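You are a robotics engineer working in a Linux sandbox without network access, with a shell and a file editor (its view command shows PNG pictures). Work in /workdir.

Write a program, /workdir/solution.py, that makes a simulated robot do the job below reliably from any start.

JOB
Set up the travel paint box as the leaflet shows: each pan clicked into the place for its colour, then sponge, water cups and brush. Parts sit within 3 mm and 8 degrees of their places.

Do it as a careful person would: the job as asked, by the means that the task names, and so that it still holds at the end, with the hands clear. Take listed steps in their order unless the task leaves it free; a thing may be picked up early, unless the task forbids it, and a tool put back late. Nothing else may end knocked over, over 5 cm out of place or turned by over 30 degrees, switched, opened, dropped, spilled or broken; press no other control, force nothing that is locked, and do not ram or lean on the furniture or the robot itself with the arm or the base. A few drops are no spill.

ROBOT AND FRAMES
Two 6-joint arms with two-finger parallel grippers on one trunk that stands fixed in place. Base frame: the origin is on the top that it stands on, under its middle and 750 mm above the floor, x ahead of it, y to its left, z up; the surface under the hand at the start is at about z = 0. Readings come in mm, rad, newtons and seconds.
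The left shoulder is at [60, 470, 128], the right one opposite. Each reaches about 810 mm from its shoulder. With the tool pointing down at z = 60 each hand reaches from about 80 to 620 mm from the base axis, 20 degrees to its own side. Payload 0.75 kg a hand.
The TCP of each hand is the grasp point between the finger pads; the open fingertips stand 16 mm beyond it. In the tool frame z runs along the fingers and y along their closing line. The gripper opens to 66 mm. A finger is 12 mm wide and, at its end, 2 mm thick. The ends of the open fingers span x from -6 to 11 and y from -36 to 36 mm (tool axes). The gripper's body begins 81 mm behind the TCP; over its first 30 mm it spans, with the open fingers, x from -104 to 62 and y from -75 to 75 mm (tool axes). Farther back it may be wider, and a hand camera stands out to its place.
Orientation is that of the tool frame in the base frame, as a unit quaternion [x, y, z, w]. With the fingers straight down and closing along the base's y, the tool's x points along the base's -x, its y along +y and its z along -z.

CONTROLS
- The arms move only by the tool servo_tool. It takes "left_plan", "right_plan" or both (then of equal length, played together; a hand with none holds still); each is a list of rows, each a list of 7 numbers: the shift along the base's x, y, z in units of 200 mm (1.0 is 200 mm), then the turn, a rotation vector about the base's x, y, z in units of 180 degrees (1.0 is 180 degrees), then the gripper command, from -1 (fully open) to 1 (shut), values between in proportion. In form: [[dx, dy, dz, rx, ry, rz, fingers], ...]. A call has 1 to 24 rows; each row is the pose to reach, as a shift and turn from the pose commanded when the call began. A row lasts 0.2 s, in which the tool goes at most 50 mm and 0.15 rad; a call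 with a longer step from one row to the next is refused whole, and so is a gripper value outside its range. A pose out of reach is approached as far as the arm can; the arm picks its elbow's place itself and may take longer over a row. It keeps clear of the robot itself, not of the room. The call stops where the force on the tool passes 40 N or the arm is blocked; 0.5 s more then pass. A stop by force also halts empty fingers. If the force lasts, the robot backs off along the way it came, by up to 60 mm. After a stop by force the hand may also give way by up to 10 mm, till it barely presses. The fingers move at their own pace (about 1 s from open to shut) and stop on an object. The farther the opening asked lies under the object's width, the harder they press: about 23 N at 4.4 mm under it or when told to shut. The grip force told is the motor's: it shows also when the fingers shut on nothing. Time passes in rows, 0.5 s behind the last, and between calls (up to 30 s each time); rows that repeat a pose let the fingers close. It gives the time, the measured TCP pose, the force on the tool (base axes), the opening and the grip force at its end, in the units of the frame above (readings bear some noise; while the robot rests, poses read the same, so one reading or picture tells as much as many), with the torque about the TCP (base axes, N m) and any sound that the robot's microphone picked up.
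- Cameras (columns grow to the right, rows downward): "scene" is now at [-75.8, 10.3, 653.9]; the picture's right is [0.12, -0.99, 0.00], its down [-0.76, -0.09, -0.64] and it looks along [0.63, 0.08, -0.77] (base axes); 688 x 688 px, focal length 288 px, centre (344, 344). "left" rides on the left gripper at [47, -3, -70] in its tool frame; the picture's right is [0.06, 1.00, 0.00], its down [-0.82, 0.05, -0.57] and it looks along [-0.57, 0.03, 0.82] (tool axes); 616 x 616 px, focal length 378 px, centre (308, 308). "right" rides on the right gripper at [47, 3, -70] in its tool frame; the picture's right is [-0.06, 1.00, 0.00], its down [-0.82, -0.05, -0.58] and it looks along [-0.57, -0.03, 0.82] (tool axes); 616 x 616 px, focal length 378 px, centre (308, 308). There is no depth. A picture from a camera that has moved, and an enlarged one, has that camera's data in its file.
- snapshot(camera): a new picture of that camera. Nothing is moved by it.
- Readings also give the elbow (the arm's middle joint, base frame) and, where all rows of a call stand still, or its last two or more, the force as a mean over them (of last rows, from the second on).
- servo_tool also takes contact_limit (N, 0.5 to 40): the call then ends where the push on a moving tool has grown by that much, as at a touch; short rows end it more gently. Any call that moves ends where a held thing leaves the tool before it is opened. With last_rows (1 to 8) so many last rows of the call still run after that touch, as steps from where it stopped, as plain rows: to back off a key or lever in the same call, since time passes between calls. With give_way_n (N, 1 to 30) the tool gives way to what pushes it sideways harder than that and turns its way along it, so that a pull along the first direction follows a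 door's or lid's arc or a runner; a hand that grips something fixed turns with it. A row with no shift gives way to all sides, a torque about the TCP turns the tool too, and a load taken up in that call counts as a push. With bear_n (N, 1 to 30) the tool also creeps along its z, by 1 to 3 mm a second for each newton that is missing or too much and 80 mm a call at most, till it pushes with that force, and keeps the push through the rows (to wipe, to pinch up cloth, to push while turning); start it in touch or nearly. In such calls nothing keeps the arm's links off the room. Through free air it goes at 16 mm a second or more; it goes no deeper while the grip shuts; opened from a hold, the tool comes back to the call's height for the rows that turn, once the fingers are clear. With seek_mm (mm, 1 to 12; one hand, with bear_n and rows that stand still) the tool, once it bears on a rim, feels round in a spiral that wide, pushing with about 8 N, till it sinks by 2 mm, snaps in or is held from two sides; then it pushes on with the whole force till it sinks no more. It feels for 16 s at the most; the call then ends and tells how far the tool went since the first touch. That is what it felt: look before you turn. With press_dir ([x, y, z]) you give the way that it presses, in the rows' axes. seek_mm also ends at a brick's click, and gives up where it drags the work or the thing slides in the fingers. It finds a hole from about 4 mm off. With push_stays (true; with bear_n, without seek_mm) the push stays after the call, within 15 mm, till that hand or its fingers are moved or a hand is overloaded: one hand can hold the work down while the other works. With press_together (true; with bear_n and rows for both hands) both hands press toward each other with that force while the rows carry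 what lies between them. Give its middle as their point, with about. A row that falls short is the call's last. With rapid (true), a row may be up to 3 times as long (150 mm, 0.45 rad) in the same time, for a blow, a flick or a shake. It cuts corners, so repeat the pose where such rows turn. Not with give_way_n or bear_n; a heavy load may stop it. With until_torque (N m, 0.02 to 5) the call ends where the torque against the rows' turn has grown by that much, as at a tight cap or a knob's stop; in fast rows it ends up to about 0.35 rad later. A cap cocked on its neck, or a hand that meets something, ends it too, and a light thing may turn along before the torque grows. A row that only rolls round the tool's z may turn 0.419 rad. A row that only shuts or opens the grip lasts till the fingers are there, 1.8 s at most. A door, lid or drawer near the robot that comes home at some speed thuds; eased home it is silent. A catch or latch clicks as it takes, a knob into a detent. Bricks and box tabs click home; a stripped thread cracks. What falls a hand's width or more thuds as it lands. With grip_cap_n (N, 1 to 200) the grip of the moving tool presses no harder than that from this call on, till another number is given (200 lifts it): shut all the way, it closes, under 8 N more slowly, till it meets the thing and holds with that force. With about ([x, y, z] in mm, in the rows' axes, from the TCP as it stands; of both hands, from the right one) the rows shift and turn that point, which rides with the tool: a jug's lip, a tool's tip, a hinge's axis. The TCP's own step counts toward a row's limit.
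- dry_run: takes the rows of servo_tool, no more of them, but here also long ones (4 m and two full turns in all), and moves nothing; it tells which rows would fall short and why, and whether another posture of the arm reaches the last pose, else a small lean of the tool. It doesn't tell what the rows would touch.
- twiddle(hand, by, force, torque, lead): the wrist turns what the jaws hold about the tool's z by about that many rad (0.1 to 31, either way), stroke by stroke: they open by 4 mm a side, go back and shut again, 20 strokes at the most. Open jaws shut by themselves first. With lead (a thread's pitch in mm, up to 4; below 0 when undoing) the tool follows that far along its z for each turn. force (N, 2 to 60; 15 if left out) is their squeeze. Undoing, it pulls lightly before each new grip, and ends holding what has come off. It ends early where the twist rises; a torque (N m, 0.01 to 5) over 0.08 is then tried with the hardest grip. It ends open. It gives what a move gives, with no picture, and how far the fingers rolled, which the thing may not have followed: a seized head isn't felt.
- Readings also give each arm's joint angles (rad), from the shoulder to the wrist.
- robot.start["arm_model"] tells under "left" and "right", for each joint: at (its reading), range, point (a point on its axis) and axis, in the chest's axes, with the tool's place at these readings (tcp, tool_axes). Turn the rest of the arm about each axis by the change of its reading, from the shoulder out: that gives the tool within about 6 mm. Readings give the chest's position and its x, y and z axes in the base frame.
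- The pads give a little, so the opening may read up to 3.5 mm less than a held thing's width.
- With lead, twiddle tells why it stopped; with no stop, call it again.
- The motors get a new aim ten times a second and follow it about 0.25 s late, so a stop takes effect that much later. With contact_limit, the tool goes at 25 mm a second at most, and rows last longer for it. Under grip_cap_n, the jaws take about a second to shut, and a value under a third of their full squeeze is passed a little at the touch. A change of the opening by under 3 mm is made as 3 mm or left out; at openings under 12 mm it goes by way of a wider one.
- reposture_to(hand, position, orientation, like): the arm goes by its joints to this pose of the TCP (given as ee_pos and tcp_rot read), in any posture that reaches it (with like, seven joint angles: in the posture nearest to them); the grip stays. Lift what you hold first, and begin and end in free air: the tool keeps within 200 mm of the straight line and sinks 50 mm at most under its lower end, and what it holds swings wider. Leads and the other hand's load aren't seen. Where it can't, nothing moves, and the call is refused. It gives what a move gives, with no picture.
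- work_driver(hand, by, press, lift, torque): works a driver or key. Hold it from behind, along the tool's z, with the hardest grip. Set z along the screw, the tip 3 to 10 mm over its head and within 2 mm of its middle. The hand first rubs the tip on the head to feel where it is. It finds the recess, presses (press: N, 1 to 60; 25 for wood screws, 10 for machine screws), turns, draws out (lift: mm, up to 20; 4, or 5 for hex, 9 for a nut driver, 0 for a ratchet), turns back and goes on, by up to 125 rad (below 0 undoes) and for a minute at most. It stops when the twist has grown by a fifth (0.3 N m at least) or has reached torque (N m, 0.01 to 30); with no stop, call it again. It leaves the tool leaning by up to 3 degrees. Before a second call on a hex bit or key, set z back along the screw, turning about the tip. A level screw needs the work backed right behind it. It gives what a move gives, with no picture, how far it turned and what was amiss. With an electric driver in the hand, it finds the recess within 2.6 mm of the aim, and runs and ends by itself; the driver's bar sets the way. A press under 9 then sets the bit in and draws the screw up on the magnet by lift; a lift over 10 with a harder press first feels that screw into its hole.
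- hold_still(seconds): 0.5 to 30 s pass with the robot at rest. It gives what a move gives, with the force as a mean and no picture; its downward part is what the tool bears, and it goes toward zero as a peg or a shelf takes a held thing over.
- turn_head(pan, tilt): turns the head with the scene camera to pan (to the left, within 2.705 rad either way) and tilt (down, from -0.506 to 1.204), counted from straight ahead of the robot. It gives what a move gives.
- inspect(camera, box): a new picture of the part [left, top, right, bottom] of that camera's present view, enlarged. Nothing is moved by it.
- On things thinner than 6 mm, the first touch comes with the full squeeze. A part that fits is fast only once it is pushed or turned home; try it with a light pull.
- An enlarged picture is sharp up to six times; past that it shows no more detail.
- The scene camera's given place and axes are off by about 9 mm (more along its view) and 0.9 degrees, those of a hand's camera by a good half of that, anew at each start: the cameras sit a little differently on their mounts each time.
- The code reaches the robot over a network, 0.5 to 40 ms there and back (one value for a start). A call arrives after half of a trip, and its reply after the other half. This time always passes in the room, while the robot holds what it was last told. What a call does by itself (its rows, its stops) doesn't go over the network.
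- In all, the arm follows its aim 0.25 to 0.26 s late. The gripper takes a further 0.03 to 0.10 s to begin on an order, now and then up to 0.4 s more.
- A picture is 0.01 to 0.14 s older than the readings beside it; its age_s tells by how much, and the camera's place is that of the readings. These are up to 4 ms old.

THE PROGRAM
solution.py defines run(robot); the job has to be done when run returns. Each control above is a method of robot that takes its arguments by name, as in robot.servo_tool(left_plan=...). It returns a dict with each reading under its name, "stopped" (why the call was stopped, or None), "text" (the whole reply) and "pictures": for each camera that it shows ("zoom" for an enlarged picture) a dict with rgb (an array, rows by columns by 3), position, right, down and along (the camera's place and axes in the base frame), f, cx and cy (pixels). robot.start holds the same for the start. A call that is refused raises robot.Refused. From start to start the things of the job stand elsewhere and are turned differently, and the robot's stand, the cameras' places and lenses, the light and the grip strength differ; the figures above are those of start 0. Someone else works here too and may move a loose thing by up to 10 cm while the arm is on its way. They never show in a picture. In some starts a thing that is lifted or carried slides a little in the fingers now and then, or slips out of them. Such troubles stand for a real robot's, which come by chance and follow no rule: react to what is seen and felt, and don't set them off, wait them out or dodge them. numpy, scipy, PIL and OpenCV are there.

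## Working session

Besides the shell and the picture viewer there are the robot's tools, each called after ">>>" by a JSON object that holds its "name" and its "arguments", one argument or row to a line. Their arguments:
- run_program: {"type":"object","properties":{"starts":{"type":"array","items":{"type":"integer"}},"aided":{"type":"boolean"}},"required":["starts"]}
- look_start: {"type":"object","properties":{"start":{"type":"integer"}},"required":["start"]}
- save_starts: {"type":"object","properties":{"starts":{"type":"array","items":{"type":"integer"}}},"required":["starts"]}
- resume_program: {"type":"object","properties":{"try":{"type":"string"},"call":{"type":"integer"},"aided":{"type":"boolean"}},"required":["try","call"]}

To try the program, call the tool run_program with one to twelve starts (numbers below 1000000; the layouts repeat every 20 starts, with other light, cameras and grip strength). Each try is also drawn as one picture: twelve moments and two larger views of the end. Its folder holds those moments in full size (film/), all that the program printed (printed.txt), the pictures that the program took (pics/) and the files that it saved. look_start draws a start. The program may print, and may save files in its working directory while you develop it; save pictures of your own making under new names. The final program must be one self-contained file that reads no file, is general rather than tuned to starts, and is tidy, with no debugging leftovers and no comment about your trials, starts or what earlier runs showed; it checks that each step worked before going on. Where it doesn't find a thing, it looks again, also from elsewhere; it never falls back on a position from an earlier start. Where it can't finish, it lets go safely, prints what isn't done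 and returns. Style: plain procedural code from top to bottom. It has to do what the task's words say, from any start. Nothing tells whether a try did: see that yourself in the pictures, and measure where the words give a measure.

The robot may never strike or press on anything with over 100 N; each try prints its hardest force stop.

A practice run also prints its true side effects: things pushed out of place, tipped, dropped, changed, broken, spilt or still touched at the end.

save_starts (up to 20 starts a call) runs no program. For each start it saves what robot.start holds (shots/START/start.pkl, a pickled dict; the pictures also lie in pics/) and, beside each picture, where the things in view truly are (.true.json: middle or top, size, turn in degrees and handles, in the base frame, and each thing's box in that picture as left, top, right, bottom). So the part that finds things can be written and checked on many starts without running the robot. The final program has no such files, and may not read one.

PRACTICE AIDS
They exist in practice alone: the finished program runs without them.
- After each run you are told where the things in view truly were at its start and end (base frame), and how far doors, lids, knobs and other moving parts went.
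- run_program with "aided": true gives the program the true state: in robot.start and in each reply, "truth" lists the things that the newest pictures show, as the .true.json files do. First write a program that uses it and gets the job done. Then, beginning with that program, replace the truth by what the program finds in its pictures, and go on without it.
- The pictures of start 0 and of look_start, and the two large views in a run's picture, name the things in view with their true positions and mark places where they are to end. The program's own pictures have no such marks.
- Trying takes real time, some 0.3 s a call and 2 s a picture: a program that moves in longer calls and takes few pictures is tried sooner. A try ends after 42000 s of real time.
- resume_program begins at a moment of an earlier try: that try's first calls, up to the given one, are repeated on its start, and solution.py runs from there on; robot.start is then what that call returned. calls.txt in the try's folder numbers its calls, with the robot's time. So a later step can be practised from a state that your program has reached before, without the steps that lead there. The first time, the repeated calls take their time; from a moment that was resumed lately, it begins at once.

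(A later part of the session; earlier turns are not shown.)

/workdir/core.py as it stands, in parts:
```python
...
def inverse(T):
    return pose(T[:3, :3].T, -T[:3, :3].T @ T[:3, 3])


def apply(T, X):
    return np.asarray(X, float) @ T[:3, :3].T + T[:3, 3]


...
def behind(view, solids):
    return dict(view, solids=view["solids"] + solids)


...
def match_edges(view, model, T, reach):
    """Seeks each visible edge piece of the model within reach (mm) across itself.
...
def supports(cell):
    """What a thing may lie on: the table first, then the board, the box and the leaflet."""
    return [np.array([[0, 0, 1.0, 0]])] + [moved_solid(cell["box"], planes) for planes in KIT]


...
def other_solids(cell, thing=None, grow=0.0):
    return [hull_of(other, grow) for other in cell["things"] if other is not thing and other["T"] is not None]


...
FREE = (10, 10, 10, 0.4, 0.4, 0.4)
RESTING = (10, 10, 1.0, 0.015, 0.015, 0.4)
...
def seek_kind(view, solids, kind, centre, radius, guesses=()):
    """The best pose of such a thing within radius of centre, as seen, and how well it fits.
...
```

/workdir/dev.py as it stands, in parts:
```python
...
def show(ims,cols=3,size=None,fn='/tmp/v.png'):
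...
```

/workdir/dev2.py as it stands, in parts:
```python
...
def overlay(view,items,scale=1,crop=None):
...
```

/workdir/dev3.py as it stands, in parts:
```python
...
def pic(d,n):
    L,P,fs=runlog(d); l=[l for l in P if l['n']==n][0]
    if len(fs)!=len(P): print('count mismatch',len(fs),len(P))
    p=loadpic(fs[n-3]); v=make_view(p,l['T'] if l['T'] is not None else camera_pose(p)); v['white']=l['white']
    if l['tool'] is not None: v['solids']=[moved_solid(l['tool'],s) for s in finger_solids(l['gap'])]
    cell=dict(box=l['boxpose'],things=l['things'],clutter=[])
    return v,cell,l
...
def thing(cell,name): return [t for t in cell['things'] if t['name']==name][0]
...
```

```bash
cd /workdir && for s in 131 141 145; do echo "--- $s"; awk '/plan sponge/{f=1} f{print} /INSTALL sponge/{exit}' runs/026_start$s/trace.txt | grep -v "travel\| gap [0-9.]* ->" | cut -c1-150; done; echo; awk '/plan brush/{f=1} f{print} /INSTALL brush/{exit}' runs/026_start131/trace.txt | grep -v "travel\| gap [0-9.]* ->" | cut -c1-150
```

```text
--- 131
 plan sponge  cpu 0 call 388 t=834
    look pic 104 sponge moved [-0.9 -0.4 -0.6 -0.1  0.3 -0.5] at [468.1 265.9  22.8] tilt 1 share 0.86 len 175 col 0.22
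        move True [-0.5 -0.2  0.2 -0.1 -0.2  0.2] F [0.7 0.1 1.2] z 40
        move True [-0.5 -0.4 -0.6 -0.1  0.2 -0. ] F [-0.1  0.1 -2.3] z 65
  PICK sponge left w16 o29 tilt 1>0 final gap 12.5
    held pic 105 [ 1.1  0.  -3.3  0.1 -0.9 -0. ] share 0.95 len 133 gap 12.5
      box [-0.3 -1.2 -0.1 -0.6 -0.3  0. ] share 0.71 len 1204
        move True [ 0.4 -0.   0.3  0.1 -0.  -0.4] F [-0.4 -1.   1.3] z 51
    held pic 106 [ 1.1  0.  -3.6  0.1 -0.3 -0.1] share 0.94 len 131 gap 12.5
      box [ 0.  -0.1 -0.  -0.7 -0.4 -0. ] share 0.78 len 857
      stop at -0.5
        move True [ 0.6 -0.7  2.2 -0.1  0.1  0.3] F [-0.3  2.   7.3] z 37
        move True [-0.1 -0.7  0.1 -0.   0.2 -0.2] F [ 0.3  0.5 -2.6] z 75
      LETGO dz 0.0 F 7.3 gap 12.8 ff 5.9 | dz -0.2 F -1.1 gap 12.5 ff 5.2 | dz 0.2 F -0.1 gap 21.6 ff 0.0
      box [-0.5  0.7  0.3  0.1 -0.2 -0. ] share 0.75 len 1288
      seated? sponge True [ 0.3 -0.4 -0.2  0.4 -0.2  0. ] share 0.94 len 160 col 0.07
    look pic 107 sponge SEATED
      box None share 0.85 len 289
    look pic 108 sponge moved [-0.5  0.5  3.5 -1.5  0.3 -0.1] at [295.3 188.   29. ] tilt 1 share 0.80 len 230 col 0.14
  PAT sponge False
 plan sponge  cpu 0 call 407 t=869
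      box [ 0.4 -0.9 -0.6 -0.8 -0.1 -0.1] share 0.68 len 1295
      seated? sponge True [-0.3  0.2  2.2  1.  -0.3  0.1] share 0.94 len 176 col 0.10
    look pic 109 sponge SEATED
        move True [ 1.4  0.1 -0.1 -0.   0.   0.3] F [ 0.3 -0.8  1.6] z 41
        move True [ 0.1  0.9 -0.4  0.1 -0.   0.1] F [-0.7 -0.2 -2.5] z 66
  PICK sponge left w16 o29 tilt 1>0 final gap 11.9
    held pic 110 [-0.1  0.  -4.3  0.  -0.6  0.2] share 0.95 len 123 gap 11.9
      box [ 0.3 -0.1 -0.7 -0.9 -0.2 -0. ] share 0.71 len 1070
        move True [-0.7  0.2 -0.8  0.2  0.2 -0.2] F [ 0.5 -0.1  1. ] z 49
    held pic 111 [ 0.1 -0.  -4.3  0.  -1.   0.1] share 0.95 len 123 gap 11.9
      box [-0.1 -0.1  0.1 -1.  -0.3  0.2] share 0.79 len 767
      stop at 0.5
        move True [ 0.4 -0.7  1.9 -0.2 -0.2 -0.1] F [ 0.6 -0.5  6.8] z 37
        move True [-0.7 -0.5  1.1 -0.2 -0.  -0. ] F [-0.1  0.6 -2.9] z 74
      LETGO dz 0.0 F 6.8 gap 11.9 ff 7.4 | dz 0.0 F -0.1 gap 12.1 ff 7.2 | dz 0.5 F -1.7 gap 22.0 ff 0.0
      box [ 0.2  1.8  0.3  0.4 -0.3  0.2] share 0.76 len 1297
      seated? sponge True [ 0.4 -0.5 -0.7 -0.1 -0.1  0.1] share 0.94 len 159 col 0.05
    look pic 112 sponge SEATED
      box [ 0.4 -1.6  1.2  0.2  0.4 -0.1] share 0.77 len 358
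      seated? sponge True [ 0.1  1.2 -1.   1.2 -1.2  0.7] share 0.87 len 164 col 0.10
    look pic 113 sponge SEATED
        move True [ 0.1 -0.6  0.8 -0.1 -0.   0.2] F [ 0.3 -1.   2.9] z 50
        move True [-0.8  0.9 -0.7 -0.1 -0.  -0.1] F [-0.9 -0.3 -3.8] z 65
        move True [-0.5 -0.8  1.6 -0.1 -0.2 -0.1] F [1.3 0.2 5.4] z 49
        move True [-1.4  0.2 -1.8  0.1  0.  -0.2] F [ 0.6 -0.3 -2.7] z 64
        move True [-0.4 -1.  -0.7  0.2  0.1 -0.2] F [ 3. -3. -1.] z 72
      box [-0.1 -0.2  1.   0.2  0.1 -0. ] share 0.67 len 412
      seated? sponge True [-0.1  1.5 -1.   1.7 -1.6  0.8] share 0.89 len 176 col 0.11
    look pic 114 sponge SEATED
  PAT sponge True
== INSTALL sponge True cpu 2 real 1042
--- 141
 plan sponge  cpu 0 call 399 t=817
    look pic 114 sponge moved [  2.    2.   -4.3 -28.6   1.8 177.7] at [175.7 163.8  18.6] tilt 17 share 0.88 len 166 col 0.07
        move True [ 0.   0.9 -0.  -0.1  0.1 -0.1] F [ 0.1 -1.3  1.8] z 35
        move True [-0.5 -0.4  0.5 -0.2  0.1  0.3] F [ 0.  -0.5 -2.4] z 59
  PICK sponge left w16 o29 tilt 17>0 final gap 12.2
    held pic 115 [ 1.3 -0.1 -2.6  0.1 -2.   0. ] share 0.91 len 130 gap 12.2
      box [ 1.  -1.  -0.8 -0.9 -0.2  0. ] share 0.72 len 1136
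        move True [ 0.2  0.8 -0.3  0.2 -0.1  0.4] F [ 0.7 -0.1  2.8] z 50
    held pic 116 [ 0.9 -0.1 -2.4  0.1 -1.9 -0.1] share 0.91 len 123 gap 12.2
      box [-0.   0.2 -0.3 -1.  -0.2  0. ] share 0.83 len 815
      stop at -1.5
        move True [ 0.7 -0.6  2.9 -0.5 -0.3  0. ] F [-0.7 -0.6  8.7] z 36
        move True [-0.3 -0.2  0.5 -0.3 -0.4  0.2] F [ 0.5 -0.3 -2.2] z 74
      LETGO dz 0.0 F 8.7 gap 12.2 ff 4.7 | dz 0.1 F 3.4 gap 12.2 ff 5.2 | dz 0.1 F -0.2 gap 22.4 ff 0.2
      box [ 0.1  0.5  0.1  0.1 -0.2 -0.1] share 0.72 len 1218
      seated? sponge False [-0.4 -0.5  2.1 -0.  -4.1 -0. ] share 0.85 len 174 col 0.08
    look pic 117 sponge moved [  1.4   0.7   6.5  -1.6   2.4 179.6] at [290.3 234.9  31. ] tilt 1 share 0.81 len 166 col 0.07
      box [-0.1 -1.1  0.6  0.   0.1 -0. ] share 0.74 len 364
      seated? sponge False [ 2.6  1.2  2.8  0.6 -2.7 -1. ] share 0.82 len 234 col 0.15
    look pic 118 sponge moved [-0.2  1.4 -0.3  0.3 -0.3 -1.5] at [290.2 236.2  30.6] tilt 1 share 0.75 len 237 col 0.16
  PAT sponge False
 plan sponge  cpu 0 call 418 t=856
      box [ 0.   0.3 -0.7 -1.   0.   0. ] share 0.66 len 1356
      seated? sponge False [ 0.7  0.   4.4  0.2 -3.2  0. ] share 0.83 len 175 col 0.02
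    look pic 119 sponge moved [-0.  -1.4  0.1 -0.4  0.8  1.4] at [290.1 234.9  30.7] tilt 0 share 0.84 len 169 col 0.04
        move True [-0.3  0.8  0.2 -0.1  0.1 -0.1] F [ 0.5 -0.7  1.2] z 48
        move True [ 0.7  0.5  0.6 -0.  -0.1  0.3] F [ 0.3  1.4 -2.9] z 73
  PICK sponge left w16 o29 tilt 0>0 final gap 11.5
    held pic 120 [-0.3 -0.   1.6  0.1 -6.7 -0.2] share 0.93 len 131 gap 11.5
      box [ 0.1  0.1 -0.9 -1.  -0.3  0.1] share 0.73 len 1181
        move True [ 0.1  0.5 -1.1  0.2  0.1 -0.2] F [-2.8  2.8 -0.7] z 54
    held pic 121 [-0.2 -0.1  0.9 -0.  -5.5 -0.2] share 0.93 len 130 gap 11.5
      box [ 0.   0.2 -0.7 -0.8 -0.2 -0. ] share 0.79 len 915
      stop at -1.5
        move True [ 0.3 -0.1  3.2 -0.3 -0.3 -0.1] F [ 0.6  1.9 11.2] z 40
        move True [-0.7  0.2 -0.  -0.1 -0.1 -0.3] F [-0.6 -0.5 -3.2] z 78
      LETGO dz 0.0 F 11.2 gap 11.5 ff 7.9 | dz 0.1 F 4.0 gap 11.5 ff 7.7 | dz 0.2 F -1.3 gap 21.3 ff 0.1
      box [-0.4  0.6 -0.2  0.1 -0.  -0.1] share 0.73 len 1264
      seated? sponge True [ 0.4 -0.4 -0.4  0.2 -0.3  0. ] share 0.94 len 173 col 0.09
    look pic 122 sponge SEATED
      box [ 0.2 -1.6  0.8 -0.1  0.2 -0.1] share 0.74 len 400
      seated? sponge True [ 0.4  0.8 -0.8 -2.8 -0.1  0.2] share 0.90 len 167 col 0.15
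    look pic 123 sponge SEATED
        move True [-0.5 -0.1  0.8 -0.1 -0.  -0.1] F [0.2 0.3 2. ] z 49
        move True [-0.4 -0.5 -0.5 -0.2  0.1 -0.2] F [-0.2 -0.2 -3. ] z 64
        move True [ 0.2  0.3  0.5 -0.   0.1  0.1] F [ 0.1 -0.6  3. ] z 49
        move True [0.3 1.  0.2 0.1 0.  0.2] F [ 0.8 -0.7 -3.1] z 64
        move True [ 0.6  0.1 -0.2 -0.  -0.2  0.3] F [ 4.  -4.3 -1.5] z 72
      box [-0.   0.   0.8 -0.1  0.3  0.1] share 0.63 len 536
      seated? sponge True [-0.6  2.3 -1.   1.1 -1.6  0.8] share 0.79 len 176 col 0.10
    look pic 124 sponge SEATED
  PAT sponge True
== INSTALL sponge True cpu 4 real 1064
--- 145
 plan sponge  cpu 0 call 410 t=801
    look pic 114 sponge moved [ 0.7 -1.7  0.4  0.1 -0.5  0. ] at [452.4 311.4  23.5] tilt 0 share 0.89 len 173 col 0.09
        move True [ 1.5 -0.6 -1.   0.3 -0.   0. ] F [0.5 0.1 0.9] z 41
        move True [-0.2  0.4 -0.2  0.2 -0.1 -0.1] F [-0.6  0.2 -2.1] z 66
  PICK sponge left w16 o29 tilt 0>0 final gap 12.5
    held pic 115 [-0.3 -0.1 -1.5  0.1 -1.4 -0.4] share 0.92 len 122 gap 12.5
      box [ 1.1 -1.5 -0.7 -0.7 -0.5  0.1] share 0.72 len 1287
        move True [-1.1  0.1  0.4  0.  -0.3  0.2] F [-0.2 -0.9  2.2] z 51
    held pic 116 [ 0.6 -0.  -1.5 -0.1 -3.2 -0.4] share 0.89 len 123 gap 12.5
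      box [ 0.2  0.  -0.4 -0.7 -0.5  0.2] share 0.77 len 1054
      stop at -1.0
        move True [-0.7 -0.5  2.3 -0.1  0.4 -0.1] F [-2.9 -0.3  7. ] z 37
        move True [ 0.2 -0.1  0.9 -0.  -0.2 -0. ] F [-0.2  0.4 -2.8] z 75
      LETGO dz 0.0 F 7.0 gap 12.5 ff 5.6 | dz 0.1 F -1.0 gap 12.5 ff 5.3 | dz 0.3 F -0.5 gap 22.4 ff 0.1
      box [-0.4 -0.  -0.6 -0.6 -0.5 -0.2] share 0.72 len 1563
      seated? sponge True [ 0.1  0.1  1.9  0.6 -0.7 -0. ] share 0.93 len 173 col 0.04
    look pic 117 sponge SEATED
      box [-0.5  1.2  1.1 -0.1 -0.2 -0.1] share 0.62 len 495
      seated? sponge False [ 0.7 -1.3 -0.6 -3.8  0.1  0. ] share 0.90 len 171 col 0.15
    look pic 118 sponge moved [ 0.3 -0.   1.6  0.5  0.5 -0.2] at [293.4 184.3  24.9] tilt 0 share 0.85 len 245 col 0.16
  PAT sponge False
 plan sponge  cpu 0 call 427 t=830
      box [ 0.5 -1.3 -0.8 -0.8 -0.4  0.2] share 0.73 len 1558
      seated? sponge True [ 0.2  0.2  2.   1.  -0.7 -0.1] share 0.94 len 173 col 0.05
    look pic 119 sponge SEATED
        move True [ 0.   0.8 -0.   0.3  0.1 -0.1] F [0.9 0.4 2. ] z 40
        move True [ 0.8 -0.3 -0.3  0.1 -0.1 -0.2] F [-0.1  0.7 -3.2] z 65
  PICK sponge left w16 o29 tilt 1>0 final gap 11.8
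    held pic 120 [-0.3 -0.1 -4.   0.1  0.6 -0.2] share 0.94 len 117 gap 11.8
      box [ 0.5 -0.9 -0.5 -0.8 -0.5  0.1] share 0.72 len 1370
        move True [ 1.1  0.3 -0.5  0.3  0.2  0.2] F [0.4 0.  2.4] z 50
    held pic 121 [-0.3 -0.  -3.7 -0.2  0.1 -0.4] share 0.92 len 114 gap 11.8
      box [ 0.1  0.3 -0.5 -0.7 -0.5  0. ] share 0.81 len 1048
      stop at 0.0
        move True [ 0.  -0.1  1.6 -0.2 -0.3 -0.3] F [ 0.1 -1.6 11.7] z 37
        move True [-1.6  0.4 -0.8 -0.1 -0.   0.2] F [-0.5  0.3 -2.9] z 75
      LETGO dz 0.0 F 11.7 gap 11.8 ff 7.3 | dz 0.1 F 2.6 gap 11.8 ff 6.8 | dz 1.1 F 0.4 gap 21.9 ff 0.0
      box [-0.3  0.8 -0.6 -0.8 -0.4 -0.1] share 0.71 len 1493
      seated? sponge False [-0.9  1.1  2.4  0.3 -1.3 -0.4] share 0.92 len 172 col 0.09
    look pic 122 sponge moved [-1.1  0.7  2.7  1.   0.9 -0.1] at [292.  185.6  27.6] tilt 180 share 0.72 len 165 col 0.06
      box [-0.4 -0.7  1.   0.   0.2 -0.2] share 0.72 len 399
      seated? sponge True [-0.   1.8 -1.   0.2 -1.1 -0. ] share 0.86 len 168 col 0.10
    look pic 123 sponge SEATED
        move True [ 0.5 -0.3 -0.5 -0.2 -0.3  0.2] F [-0.2 -0.6  5.8] z 49
        move True [-0.6  0.1  0.6 -0.1 -0.1  0.1] F [ 0.5  0.3 -3. ] z 64
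        move True [ 0.8 -0.3  1.4 -0.1 -0.1  0. ] F [ 0.8 -0.8  4.6] z 49
        move True [ 0.3 -0.1  1.5  0.1  0.2 -0. ] F [-1.2 -0.5 -2.9] z 64
        move True [-0.6  0.1 -0.1  0.1  0.1 -0. ] F [ 3.  -3.3 -0.2] z 72
      box [-0.4  0.2  0.9  0.2  0.3 -0.1] share 0.61 len 500
      seated? sponge True [-0.7  2.2 -1.1  0.8 -1.4  0.5] share 0.88 len 183 col 0.13
    look pic 124 sponge SEATED
  PAT sponge True
== INSTALL sponge True cpu 3 real 1014

 plan brush  cpu 0 call 467 t=973
    look pic 125 brush moved [-3.1  1.4 -0.1  0.7  0.   0.2] at [ 469.6 -119.2   28.1] tilt 90 share 0.70 len 241 col 0.22
        move True [ 0.  -0.3  0.4  0.  -0.1 -0.3] F [0.8 1.  0.9] z 42
        move True [-0.6  0.5 -0.5 -0.1  0.3  0.2] F [-0.7  0.2 -1.8] z 67
  PICK brush right w8 o15 tilt 10>10 final gap 7.7
    held pic 126 [ 2.   0.  -2.6  0.   0.6  0.1] share 0.86 len 172 gap 7.7
      box [-0.3 -0.4  0.5 -0.3  0.1  0.1] share 0.76 len 1237
        move True [ 1.5  0.6 -1.1 -0.1 -0.   0.2] F [0.6 2.4 1.5] z 55
    held pic 127 [-0.3  0.1 -0.5  0.   0.3  0.2] share 0.77 len 168 gap 7.7
      box [ 0.2  0.1  0.7 -0.3 -0.1 -0.1] share 0.70 len 1005
      stop at -1.5
        move True [-0.2 -0.3 -0.3 -0.1 -0.  -0.2] F [1.3 2.7 2.1] z 44
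        move True [-0.7  0.3 -0.3  0.   0.1 -0. ] F [-0.9 -0.6 -1.6] z 77
      LETGO dz 0.0 F 2.1 gap 7.7 ff 20.7 | dz -0.3 F 0.5 gap 7.7 ff 21.0 | dz -1.0 F 0.9 gap 14.7 ff 0.0
      box [ 0.   0.2  0.1 -0.4 -0.2 -0.2] share 0.75 len 1447
      seated? brush False [-0.3 -2.4  0.   1.  -0.  -0.5] share 0.78 len 246 col 0.09
    look pic 128 brush moved [ -0.2  -1.8   1.3   0.5 179.9   0.3] at [297.   94.2  30. ] tilt 89 share 0.70 len 241 col 0.09
      box [ 0.1  0.1  1.  -0.2  0.2 -0.1] share 0.73 len 2046
      seated? brush False [-0.3 -2.1 -0.  -0.4 -0.  -0.5] share 0.67 len 257 col 0.14
    look pic 129 brush moved [ 0.2  0.4  0.8 -1.1  0.4 -0.1] at [297.2  94.6  30.8] tilt 91 share 0.70 len 241 col 0.14
 plan brush  cpu 0 call 487 t=1011
      box [-0.2  0.2  0.9 -0.3  0.1  0.3] share 0.80 len 1273
      seated? brush False [-0.2 -1.7 -0.1  0.4 -0.  -0.5] share 0.80 len 277 col 0.19
    look pic 130 brush moved [-0.2  0.5 -0.1  0.7 -0.1  0.2] at [297.   95.   30.6] tilt 90 share 0.70 len 241 col 0.19
        move True [ 0.  -0.8 -0.2 -0.3  0.1 -0.1] F [ 0.5 -0.7  1.8] z 44
        move True [-0.7 -0.8  1.3 -0.2 -0.1 -0. ] F [ 0.9 -1.7 -1.7] z 69
  PICK brush left w8 o15 tilt 0>0 final gap 7.7
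    held pic 131 [ 1.   0.1 -1.2  0.   0.1 -0.2] share 0.84 len 209 gap 7.7
      box [ 0.2 -0.1  0.9 -0.2  0.1 -0.1] share 0.79 len 1083
        move True [-0.8  0.1 -1.3 -0.  -0.   0.3] F [ 0.3 -1.2  1.5] z 54
    held pic 132 [ 0.9  0.2 -1.  -0.  -0.  -0. ] share 0.81 len 209 gap 7.7
      box [ 0.1 -0.3  1.1 -0.2  0.  -0. ] share 0.81 len 1009
      stop at -1.5
        move True [ 0.2 -0.2  0.6 -0.1  0.   0. ] F [-0.3 -0.3 10.3] z 43
        move True [ 0.9 -0.9  0.3 -0.1 -0.  -0.2] F [ 0.   0.5 -2. ] z 78
      LETGO dz 0.0 F 10.3 gap 7.7 ff 21.5 | dz 0.0 F 2.3 gap 7.7 ff 21.2 | dz -0.1 F -0.3 gap 14.7 ff 0.0
      box [ 0.   0.2  1.  -0.3  0.2 -0.1] share 0.81 len 1217
      seated? brush False [ 0.3 -1.9  0.   1.3 -0.  -0.3] share 0.79 len 276 col 0.12
    look pic 133 brush moved [  -0.    -1.3    0.8   -0.6 -179.9   -1.2] at [297.9  94.7  30.8] tilt 89 share 0.70 len 241 col 0.12
      box [-0.5 -0.3  0.5 -0.2 -0.1  0.1] share 0.78 len 1887
      seated? brush True [ 0.4 -1.  -0.   0.1 -0.  -0.3] share 0.81 len 239 col 0.15
    look pic 134 brush SEATED
== INSTALL brush True cpu 3 real 1155
```

```bash
cd /workdir && export OMP_NUM_THREADS=1 OPENBLAS_NUM_THREADS=1 && cat > t_rise.py <<'EOF'
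import glob,re,numpy as np
H={'pan':(15,9.5),'sponge':(38,8)}
out={'pan':[],'sponge':[]}
for f in sorted(glob.glob('/workdir/runs/02[1236]_*/trace.txt')):
    if 'start105' in f and '022' in f: continue
    L=open(f).read().split('\n')
    for i,l in enumerate(L):
        m=re.match(r'\s+seated\? (\w+) (True|False) \[(.*)\] share (\S+)',l)
        if m and L[i+1].startswith('    look') and m.group(1)!='brush' and float(m.group(4))>.45:
            k='sponge' if m.group(1)=='sponge' else 'pan'; d=np.array(m.group(3).split(),float)
            r=d[2]+H[k][0]*abs(np.radians(d[4]))+H[k][1]*abs(np.radians(d[3]))
            nxt=next((x for x in L[i+1:] if x.startswith(('  CLICK','  PAT','  PICK','== '))),'')
            out[k].append((r,np.linalg.norm(d[:3]),np.linalg.norm(d[3:]),m.group(2),nxt[:28],f[14:27]))
for k in out:
    print(k,len(out[k]))
    for r in sorted(out[k])[::-1][:32 if k=='pan' else 22]: print('  rise %.1f d %.1f a %.1f %s %s %s'%r)
EOF
python t_rise.py; python - <<'EOF'
from dev3 import *
for s,n in ((117,121),(125,117),(143,126),(145,135),(141,144)):
    v,cell,l=pic('runs/026_start%d'%s,n); T=thing(cell,'brush')['T']; print(s,T[:3,3],T[:3,2],'box',cell['box'][:3,3])
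show([np.uint8(pic('runs/026_start117',n)[0]['rgb']) for n in (121,130)],2)
EOF
```

```text
pan 1035
  rise 6.4 d 3.3 a 13.9 False   CLICK teal False 026_start145/
  rise 6.1 d 3.1 a 13.8 False   PICK teal left w30 o43 til 026_start145/
  rise 4.4 d 1.9 a 11.8 False   CLICK teal False 026_start145/
  rise 4.3 d 3.7 a 9.4 False   PICK black left w19 o32 ti 026_start140/
  rise 4.0 d 2.6 a 9.2 False   CLICK black False 022_start119/
  rise 3.9 d 1.9 a 9.1 False   CLICK purple False 021_start69/t
  rise 3.9 d 1.9 a 7.8 False   CLICK black False 022_start119/
  rise 3.8 d 2.5 a 11.9 False   CLICK purple False 026_start145/
  rise 3.7 d 1.7 a 8.1 False   CLICK black False 022_start119/
  rise 3.7 d 2.2 a 5.6 True   CLICK black False 026_start140/
  rise 3.7 d 1.7 a 9.1 False   PICK purple right w19 o32  021_start69/t
  rise 3.7 d 1.7 a 9.3 False   PICK purple right w19 o32  021_start69/t
  rise 3.6 d 1.6 a 8.9 False   CLICK purple False 021_start69/t
  rise 3.4 d 2.1 a 5.4 True   CLICK black False 026_start140/
  rise 3.4 d 1.8 a 10.3 False   CLICK purple False 026_start145/
  rise 3.3 d 2.4 a 8.1 False   PICK purple left w19 o32 t 026_start145/
  rise 3.0 d 1.4 a 7.2 False   CLICK purple False 021_start69/t
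  rise 2.8 d 2.1 a 9.6 False   CLICK purple False 026_start145/
  rise 2.7 d 1.1 a 7.6 False   CLICK purple False 021_start69/t
  rise 2.7 d 1.7 a 6.7 False   CLICK green True 021_start64/t
  rise 2.5 d 1.9 a 2.1 True   CLICK orange True 022_start111/
  rise 2.4 d 2.0 a 1.4 True   CLICK pink True 023_start116/
  rise 2.4 d 1.6 a 6.8 False   CLICK green False 021_start66/t
  rise 2.4 d 1.7 a 2.5 True   CLICK white True 026_start128/
  rise 2.3 d 1.6 a 6.7 False   CLICK green False 021_start100/
  rise 2.3 d 2.3 a 0.7 False   CLICK pink True 022_start108/
  rise 2.3 d 2.0 a 1.1 True   CLICK pink True 026_start131/
  rise 2.3 d 2.0 a 1.4 True   CLICK pink True 022_start116/
  rise 2.3 d 1.3 a 6.4 False   CLICK green False 021_start66/t
  rise 2.3 d 1.5 a 6.4 False   CLICK green False 021_start66/t
  rise 2.2 d 2.2 a 0.4 True   CLICK pink True 023_start108/
  rise 2.2 d 1.3 a 6.5 False   CLICK green False 021_start66/t
sponge 78
  rise 6.6 d 4.5 a 3.2 False   PICK sponge left w16 o29 t 026_start141/
  rise 4.8 d 2.2 a 4.1 False   PAT sponge False 026_start141/
  rise 4.8 d 2.1 a 3.9 True == INSTALL sponge True cpu 1 022_start117/
  rise 4.7 d 4.0 a 2.9 False   PAT sponge False 026_start141/
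  rise 4.2 d 2.6 a 2.7 False   PICK sponge FAILED 023_start117/
  rise 3.3 d 2.8 a 1.4 False   PAT sponge True 026_start145/
  rise 3.3 d 2.4 a 1.5 False == INSTALL sponge True cpu 1 022_start116/
  rise 3.2 d 2.3 a 1.5 True   PAT sponge True 026_start125/
  rise 2.7 d 2.0 a 1.3 True   PICK sponge FAILED 023_start117/
  rise 2.6 d 2.2 a 0.8 True   PAT sponge True 026_start143/
  rise 2.6 d 2.0 a 1.2 True   PICK sponge left w16 o29 t 026_start145/
  rise 2.6 d 2.3 a 0.8 False == INSTALL sponge True cpu 1 021_start67/t
  rise 2.5 d 2.2 a 1.0 True   PICK sponge left w16 o29 t 026_start131/
  rise 2.5 d 1.5 a 2.4 False   PICK sponge FAILED 023_start117/
  rise 2.5 d 1.8 a 1.4 True   PAT sponge True 026_start134/
  rise 2.4 d 1.9 a 0.9 True   PAT sponge False 026_start145/
  rise 2.3 d 2.0 a 0.8 True == INSTALL sponge True cpu 1 022_start118/
  rise 2.3 d 1.6 a 1.0 True   PAT sponge True 026_start117/
  rise 2.3 d 2.0 a 0.6 True == INSTALL sponge True cpu 1 023_start105/
  rise 2.0 d 1.6 a 0.9 True == INSTALL sponge True cpu 1 021_start69/t
  rise 1.7 d 1.4 a 0.9 True == INSTALL sponge True cpu 1 023_start116/
  rise 1.7 d 1.8 a 1.1 True   PAT sponge True 026_start134/
117 [ 467.29 -123.1    27.97] [-0.    1.   -0.01] box [291.09  90.53  18.  ]
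125 [ 461.59 -125.59   27.96] [ 0.01  1.   -0.01] box [287.65  90.79  18.  ]
143 [ 469.07 -120.72   27.96] [-0.    1.   -0.01] box [293.67  92.81  18.  ]
145 [ 462.07 -125.89   27.79] [ 0.01  1.   -0.01] box [290.94  90.92  18.  ]
141 [465.83 -72.91  27.97] [-0.01  1.   -0.  ] box [288.1  140.63  18.  ]
```

View /tmp/v.png

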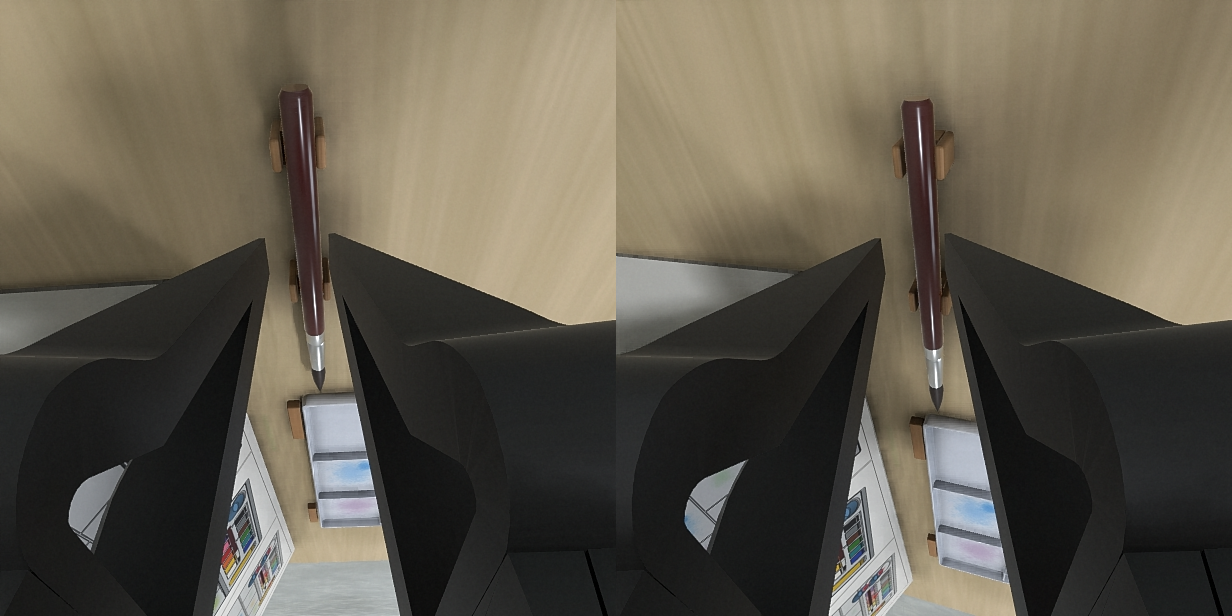

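```bash
cd /workdir && export OMP_NUM_THREADS=1 OPENBLAS_NUM_THREADS=1 && cat dev2.py | head -40; cat > t_br8.py <<'EOF'
from dev3 import *
import core
for s,n in ((117,121),(117,130),(125,117),(143,126),(145,135),(141,144),(141,153)):
    v,cell,l=pic('runs/026_start%d'%s,n); th=thing(cell,'brush'); T0=th['T']
    F=[]; f0=core.fit_model
    def fm(view,model,T,reaches,prior=None,spread=(30,30,30,1,1,1)):
        r=f0(view,model,T,reaches,prior,spread); F.append((T,r,spread is RESTING)); return r
    core.fit_model=fm
    partly=behind(v,other_solids(cell,th,-1.2))
    T,share,L=core.seek_kind(partly,supports(cell)+other_solids(cell,th),'brush',T0[:3,3],14,[T0])
    core.fit_model=f0
    print(s,n,'->',T[:3,3],T[:3,2],round(share,2),round(L))
    if s==117:
      for a,r,rest in F: print('    ',rest,a[:3,3],a[:3,2],'=>',r[0][:3,3],r[0][:3,2],'%.2f %.0f'%r[1:])
    r=f0(partly,th['model'],T0,(4,3,2,1,.6,.6),spread=FREE); print('   fine free',r[0][:3,3],r[0][:3,2],'%.2f %.0f'%r[1:])
    r=f0(partly,th['model'],T,(1,.6,.6),spread=FREE); print('   refined',r[0][:3,3],r[0][:3,2],'%.2f %.0f'%r[1:])
EOF
python t_br8.py
```

```text
from dev import loadpic,pics,show,glob,pickle,json,os
from core import *
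def overlay(view,items,scale=1,crop=None):
    im=np.uint8(view['rgb']).copy()
    if scale!=1: im=cv2.resize(im,None,fx=scale,fy=scale,interpolation=cv2.INTER_CUBIC)
    for model,T,col in items:
        m=model[facing(model,apply(inverse(T),view['T'][:3,3]))]
        if not len(m): continue
        X=apply(T,m[:,:3]); X=X[in_sight(view,X)]
        for u in project(view,X): cv2.circle(im,tuple(int(a) for a in np.round(((u+.5)*scale-.5)*8)),9,col,-1,cv2.LINE_AA,3)
    if crop is not None:
        X,w=crop; u=(project(view,np.array(X,float))*scale); r=w*scale*view['f']/np.linalg.norm(X-view['T'][:3,3])
        im=cv2.getRectSubPix(im,(int(2*r),int(2*r)),(float(u[0]),float(u[1])))
    return im
def logged(d):
    L=[l for l in pickle.load(open(d+'/log.pkl','rb')) if l['pics']]
    return list(zip(L,pics(d)[3:]))
def shots(d):
    L=[l for l in pickle.load(open(d+'/log.pkl','rb')) if l['control']=='picture']
    return list(zip(L,pics(d)[3:]))
def topview(v,T,z,x0,x1,y0,y1,s,grid=None):
    xs=np.arange(x1,x0,-1/s); ys=np.arange(y1,y0,-1/s)
    X=np.stack(np.broadcast_arrays(xs[:,None],ys[None,:],z),-1).astype(float)
    im=np.uint8(sample(v['rgb'],project(v,apply(T,X))).clip(0,255))
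    return ruled(im,x0,x1,y0,y1,s,grid) if grid else im
def ruled(im,x0,x1,y0,y1,s,grid):
    im=np.ascontiguousarray(im)
    for x in np.arange(np.ceil(x0/grid)*grid,x1,grid):
        r=int(round((x1-x)*s)); im[r:r+1,::4]=(255,0,0); cv2.putText(im,'%g'%x,(0,r),0,.4,(255,255,0),1)
    for y in np.arange(np.ceil(y0/grid)*grid,y1,grid):
        c=int(round((y1-y)*s)); im[::4,c:c+1]=(255,0,0); cv2.putText(im,'%g'%y,(c,12),0,.4,(255,255,0),1)
    return im
BOXY={0:90,1:140,3:90,8:-10}
def scene_views(s):
    P=pics(f'runs/004_start{s}')[3:]
    v=make_view(P[4],camera_pose(P[4])); true=pose(p=(292,BOXY[s],18))
    B=find_box(v,true,40,.05); fix=true@inverse(B)
    return [make_view(p,fix@camera_pose(p)) for p in P],true,B
def gathered(s):
    d=f'runs/01{3 if s<30 else 4}_start{s}'; g=pickle.load(open(d+'/g.pkl','rb')); P=pics(d)[3:]
117 121 -> [ 466.5  -120.4    27.82] [-0.02  1.    0.  ] 0.47 236
     False [ 467.13 -125.34   25.98] [-0.05  0.99  0.15] => [ 466.35 -123.81   30.14] [-0.02  1.    0.01] 0.41 234
     False [ 467.46 -120.85   29.95] [-0. -1.  0.] => [ 467.54 -129.85   42.96] [-0.02 -0.99  0.11] 0.28 221
     False [ 468.14 -111.88   37.89] [0.1  0.98 0.15] => [ 468.24 -115.87   37.75] [0.06 0.98 0.18] 0.23 249
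     False [ 452.84 -115.39   34.09] [ 0.26 -0.96 -0.15] => [ 450.72 -119.57   33.48] [ 0.31 -0.95 -0.05] 0.25 105
     False [ 466.62 -132.07   20.03] [-0.1  -0.98 -0.15] => [ 466.7  -130.18   23.23] [-0.07 -0.99 -0.15] 0.20 277
     False [ 453.01 -113.14   36.08] [-0.26  0.95  0.15] => [ 459.09 -112.68   39.41] [-0.14  0.97  0.18] 0.23 139
     False [ 458.31 -122.51   28.07] [-0.21  0.97  0.15] => [ 461.54 -120.63   30.34] [-0.12  0.99  0.07] 0.26 166
     False [ 455.32 -122.31   28.11] [ 0.15 -0.98 -0.15] => [ 456.06 -124.34   31.2 ] [ 0.11 -0.99 -0.08] 0.33 132
     False [ 467.29 -123.1    27.97] [-0.    1.   -0.01] => [ 466.4  -119.55   26.29] [-0.02  1.    0.02] 0.42 238
     False [ 456.06 -124.34   31.2 ] [ 0.11 -0.99 -0.08] => [ 455.85 -125.52   32.96] [ 0.11 -0.99 -0.05] 0.36 149
     False [ 466.35 -123.81   30.14] [-0.02  1.    0.01] => [ 466.43 -119.72   26.63] [-0.02  1.    0.02] 0.44 239
     False [ 466.4  -119.55   26.29] [-0.02  1.    0.02] => [ 466.31 -119.56   26.39] [-0.02  1.    0.02] 0.40 241
     True [ 467.29 -123.16   28.04] [ 0.  1. -0.] => [ 466.38 -120.28   27.61] [-0.02  1.    0.  ] 0.43 236
     True [ 467.59 -118.56   27.45] [-0. -1. -0.] => [ 468.16 -115.9    27.06] [-0.03 -1.    0.01] 0.40 238
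     True [ 452.45 -106.65   29.87] [ 0.21 -0.98 -0.  ] => [ 448.7  -112.51   29.87] [ 0.32 -0.95  0.  ] 0.28 85
     True [ 466.34 -137.57   27.4 ] [-0.1  -0.99 -0.  ] => [ 466.4  -137.71   27.58] [-0.06 -1.   -0.  ] 0.27 264
     True [ 455.51 -120.44   27.31] [ 0.11 -0.99  0.  ] => [ 456.01 -124.52   27.5 ] [ 0.1  -0.99  0.  ] 0.34 147
     True [ 466.39 -120.72   27.75] [-0.02  1.   -0.  ] => [ 466.46 -120.16   27.54] [-0.02  1.    0.  ] 0.45 236
     True [ 466.25 -121.03   28.02] [-0.02  1.   -0.  ] => [ 466.35 -120.33   27.65] [-0.02  1.    0.  ] 0.43 236
     True [ 467.29 -123.16   28.04] [-0.  1.  0.] => [ 466.5  -120.4    27.82] [-0.02  1.    0.  ] 0.47 236
   fine free [ 466.48 -119.56   26.45] [-0.02  1.    0.02] 0.45 238
   refined [ 466.65 -120.04   27.19] [-0.02  1.    0.01] 0.46 236
117 130 -> [ 465.9  -120.93   27.59] [-0.  1.  0.] 0.75 246
     False [ 467.5  -125.45   26.1 ] [-0.05  0.99  0.15] => [ 465.95 -120.85   27.42] [-0.01  1.    0.01] 0.75 245
     False [ 467.18 -123.09   27.92] [-0.   -0.99 -0.15] => [ 464.7  -125.91   32.82] [-0.01 -1.   -0.05] 0.30 260
     False [ 463.63 -118.2    30.85] [ 0.05  0.99 -0.15] => [ 466.29 -119.59   26.34] [-0.01  1.    0.01] 0.72 243
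     False [ 451.36 -112.83   31.62] [ 0.31 -0.94 -0.15] => [ 449.96 -114.79   31.13] [ 0.33 -0.94 -0.06] 0.31 97
     False [ 468.78 -134.88   18.79] [-0.05 -0.99  0.15] => [ 465.53 -142.82   29.47] [-0.06 -0.97  0.24] 0.50 238
     False [ 465.58 -111.29   37.05] [-0.05 -0.99 -0.15] => [ 464.44 -117.07   44.91] [-0.07 -1.   -0.07] 0.22 243
     False [ 454.59 -115.35   30.52] [-0.26  0.95  0.15] => [ 455.84 -112.78   31.3 ] [-0.29  0.9   0.32] 0.22 113
     False [ 458.78 -124.95   23.94] [ 0.31 -0.95  0.  ] => [ 463.21 -129.76   28.72] [ 0.05 -0.98  0.17] 0.32 183
     False [ 467.18 -123.09   27.92] [-0.    1.   -0.01] => [ 465.94 -120.83   27.43] [-0.01  1.    0.01] 0.75 242
     False [ 466.29 -119.59   26.34] [-0.01  1.    0.01] => [ 465.98 -120.82   27.48] [-0.01  1.    0.01] 0.75 244
     False [ 465.94 -120.83   27.43] [-0.01  1.    0.01] => [ 466.02 -120.7    27.21] [-0.01  1.    0.01] 0.75 244
     False [ 465.95 -120.85   27.42] [-0.01  1.    0.01] => [ 465.94 -120.83   27.43] [-0.01  1.    0.01] 0.76 246
     True [ 467.16 -123.15   28.  ] [ 0.  1. -0.] => [ 465.95 -120.89   27.55] [-0.01  1.    0.  ] 0.74 243
     True [ 467.16 -123.15   28.  ] [-0.05 -1.   -0.  ] => [ 467.22 -124.6    28.05] [-0.05 -1.    0.  ] 0.27 254
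     True [ 451.91 -109.57   28.14] [ 0.26 -0.97 -0.  ] => [ 450.26 -112.61   28.13] [ 0.31 -0.95 -0.  ] 0.28 89
     True [ 468.06 -103.13   28.9 ] [-0.1  -0.99 -0.  ] => [ 466.91 -104.42   28.82] [-0.08 -1.    0.  ] 0.21 226
     True [ 465.82 -121.32   28.08] [-0.01  1.   -0.  ] => [ 465.9  -120.93   27.59] [-0.  1.  0.] 0.75 246
     True [ 465.85 -121.2    27.81] [-0.01  1.   -0.  ] => [ 465.94 -120.85   27.5 ] [-0.01  1.    0.01] 0.75 243
     True [ 465.77 -121.33   28.03] [-0.01  1.   -0.  ] => [ 465.94 -120.92   27.61] [-0.  1.  0.] 0.75 243
     True [ 467.16 -123.15   28.  ] [-0.  1.  0.] => [ 465.93 -120.87   27.51] [-0.01  1.    0.01] 0.74 243
   fine free [ 465.98 -120.65   27.22] [-0.01  1.    0.01] 0.75 246
   refined [ 466.09 -120.55   27.  ] [-0.01  1.    0.01] 0.75 244
125 117 -> [ 460.93 -126.46   27.26] [-0.01  1.   -0.  ] 0.42 244
   fine free [ 460.92 -125.87   26.3 ] [-0.01  1.    0.01] 0.42 245
   refined [ 460.93 -125.82   26.23] [-0.01  1.    0.01] 0.42 245
143 126 -> [ 468.59 -119.86   28.53] [-0.02  1.    0.  ] 0.47 233
   fine free [ 468.58 -120.2    28.91] [-0.02  1.    0.  ] 0.47 233
   refined [ 468.6 -120.1   28.8] [-0.02  1.    0.  ] 0.47 233
145 135 -> [ 461.06 -126.54   27.46] [-0.01  1.   -0.01] 0.47 241
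   fine free [ 461.15 -125.99   26.7 ] [-0.01  1.    0.  ] 0.45 240
   refined [ 461.15 -126.04   26.78] [-0.01  1.    0.  ] 0.45 239
141 144 -> [464.37 -80.15  28.29] [-0.01  1.   -0.  ] 0.5 212
   fine free [465.21 -73.23  22.55] [-0.03  1.    0.02] 0.46 226
   refined [464.27 -76.37  25.7 ] [-0.01  1.   -0.  ] 0.63 217
141 153 -> [464.64 -71.24  21.26] [-0.01  1.    0.02] 0.71 185
   fine free [463.97 -74.32  24.24] [-0.01  1.    0.  ] 0.68 221
   refined [464.72 -70.79  20.98] [-0.01  1.    0.02] 0.73 230
```

```bash
cd /workdir && export OMP_NUM_THREADS=1 OPENBLAS_NUM_THREADS=1 && cat > t_br9.py <<'EOF'
from dev3 import *
ims=[]
for s,n in ((117,121),(117,130),(125,117),(143,126)):
    v,cell,l=pic('runs/026_start%d'%s,n); th=thing(cell,'brush'); T0=th['T']
    T,share,L=seek_kind(v,supports(cell),'brush',T0[:3,3],14,[T0])
    im=overlay(v,[(th['model'],T,(0,255,0))],4); ims.append(im[280:1700,1040:1440])
    X,pl,st,ln=match_edges(v,th['model'],T,1.2); loc=apply(inverse(T),X); miss=((X-v['T'][:3,3])*pl).sum(1)*np.sign(((X-T[:3,3]-np.outer(loc[:,2],T[:3,2]))*pl).sum(1))
    side=(X-T[:3,3])[:,0]-loc[:,2]*T[0,2]>0
    for sd in (True,False):
        o=np.argsort(loc[side==sd,2])[::2]; print(s,n,sd,'miss',miss[side==sd][o].round(1).tolist()); print('       str',st[side==sd][o].round(1).tolist())
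cv2.imwrite('/tmp/v.png',np.hstack(ims)[...,::-1])
EOF
python t_br9.py
```

```text
117 121 True miss [0.4, -0.1, 0.3, 0.1, -0.2, -0.6, -0.5, 2.6, -0.4, -0.7, -1.1, 1.0, 0.9, 0.7, 1.0, 0.0, -0.0, 0.1, -0.0, -0.0, -0.5, -0.3, -0.3, -0.3, -0.4]
       str [0.1, 1.0, 0.6, 1.0, 0.9, 0.4, 0.5, 0.0, 0.6, 0.8, 1.0, 1.0, 1.0, 1.0, 0.9, 1.0, 0.9, 0.9, 0.9, 1.0, 0.8, 1.0, 1.0, 1.0, 0.6]
117 121 False miss [0.2, 0.1, -0.2, 0.0, 0.2, 0.3, 0.5, 0.7, -0.9, -0.6, -0.1, -0.6, -0.6, -0.5, -0.2, 0.2, 0.1, 0.2, -0.1, -0.1, -0.0, 0.1, 0.2, 0.2, 0.6]
       str [0.9, 0.6, 0.8, 1.0, 1.0, 1.0, 1.0, 1.0, 1.0, 1.0, 0.8, 1.0, 1.0, 1.0, 1.0, 0.7, 0.8, 0.5, 1.0, 1.0, 1.0, 1.0, 0.9, 0.9, 0.9]
117 130 True miss [-0.5, 0.2, -0.3, -0.0, 0.2, -0.1, -0.1, -0.0, 0.1, 0.2, 0.3, 0.2, 0.0, 0.1, -0.0, 0.7, 0.9, 0.6, -0.2, 0.0, -0.1, -0.1, -0.1, -0.6, -0.2]
       str [1.0, 1.0, 1.0, 1.0, 0.9, 1.0, 1.0, 1.0, 1.0, 1.0, 0.9, 1.0, 1.0, 1.0, 1.0, 0.9, 0.8, 0.7, 0.8, 1.0, 1.0, 1.0, 1.0, 0.1, 0.2]
117 130 False miss [0.2, -0.4, -0.1, -0.1, -0.2, 0.1, 0.1, 0.2, 0.2, 0.4, -0.6, 0.2, 0.2, 0.2, 0.1, -0.4, 0.8, -0.0, -0.1, 0.0, -0.2, -0.2, -0.2, 0.1, 0.5, 0.6]
       str [1.0, 1.0, 1.0, 1.0, 1.0, 1.0, 1.0, 1.0, 0.9, 0.9, 0.9, 0.9, 1.0, 1.0, 1.0, 0.8, 0.9, 0.8, 0.7, 1.0, 0.9, 1.0, 1.0, 0.9, 0.9, 0.8]
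125 117 True miss [0.3, 0.2, -0.7, -0.4, 0.3, -1.0, -0.1, -0.3, 2.2, 2.2, -0.6, -0.9, 2.6, 2.6, 0.7, 2.6, 0.1, -0.1, 0.1, 0.1, 0.1, -0.1, -0.1, -0.2, 0.9, -1.1]
       str [0.5, 0.5, 0.5, 0.6, 1.0, 0.7, 0.4, 0.5, 0.0, 0.0, 0.9, 1.0, 0.0, 0.0, 0.9, 0.0, 1.0, 0.9, 0.9, 0.9, 1.0, 1.0, 1.0, 1.0, 0.2, 0.4]
125 117 False miss [-0.1, 0.1, -0.5, -0.3, 0.1, 0.3, 0.4, 0.6, 0.7, -0.7, 0.1, -0.7, -0.6, -0.6, 0.1, 0.1, 0.0, -0.1, 0.1, -0.1, -0.0, 0.1, 0.2, -0.2, 2.2]
       str [0.7, 0.7, 0.3, 0.9, 1.0, 1.0, 1.0, 1.0, 0.9, 0.9, 0.4, 0.9, 1.0, 1.0, 1.0, 0.2, 0.7, 0.3, 1.0, 0.9, 1.0, 1.0, 0.9, 0.7, 0.0]
143 126 True miss [0.2, 0.3, -0.2, -0.7, 0.0, 0.3, 0.1, -0.9, 2.6, 2.6, -0.6, -1.1, 1.1, 1.0, -0.0, 0.4, 0.0, -0.1, -0.1, 0.1, 0.1, -0.1, -0.2, -0.2, 0.9, 2.2]
       str [0.8, 0.6, 0.6, 0.7, 1.0, 0.3, 0.5, 0.4, 0.0, 0.0, 0.9, 1.0, 0.9, 1.0, 1.0, 1.0, 1.0, 0.9, 0.9, 0.9, 1.0, 1.0, 1.0, 1.0, 0.6, 0.0]
143 126 False miss [-0.0, -0.2, -0.4, -0.1, 0.1, 0.2, 0.4, 0.6, -0.9, -0.7, -0.2, -0.5, -0.8, -0.6, -0.1, 0.0, 0.0, 0.1, 0.0, -0.2, -0.0, 0.1, 0.4, 0.7, 0.9]
       str [0.9, 0.9, 0.7, 1.0, 1.0, 1.0, 1.0, 0.9, 0.9, 1.0, 0.8, 1.0, 1.0, 1.0, 1.0, 0.4, 0.6, 0.4, 1.0, 0.9, 1.0, 1.0, 0.9, 0.9, 0.9]
```

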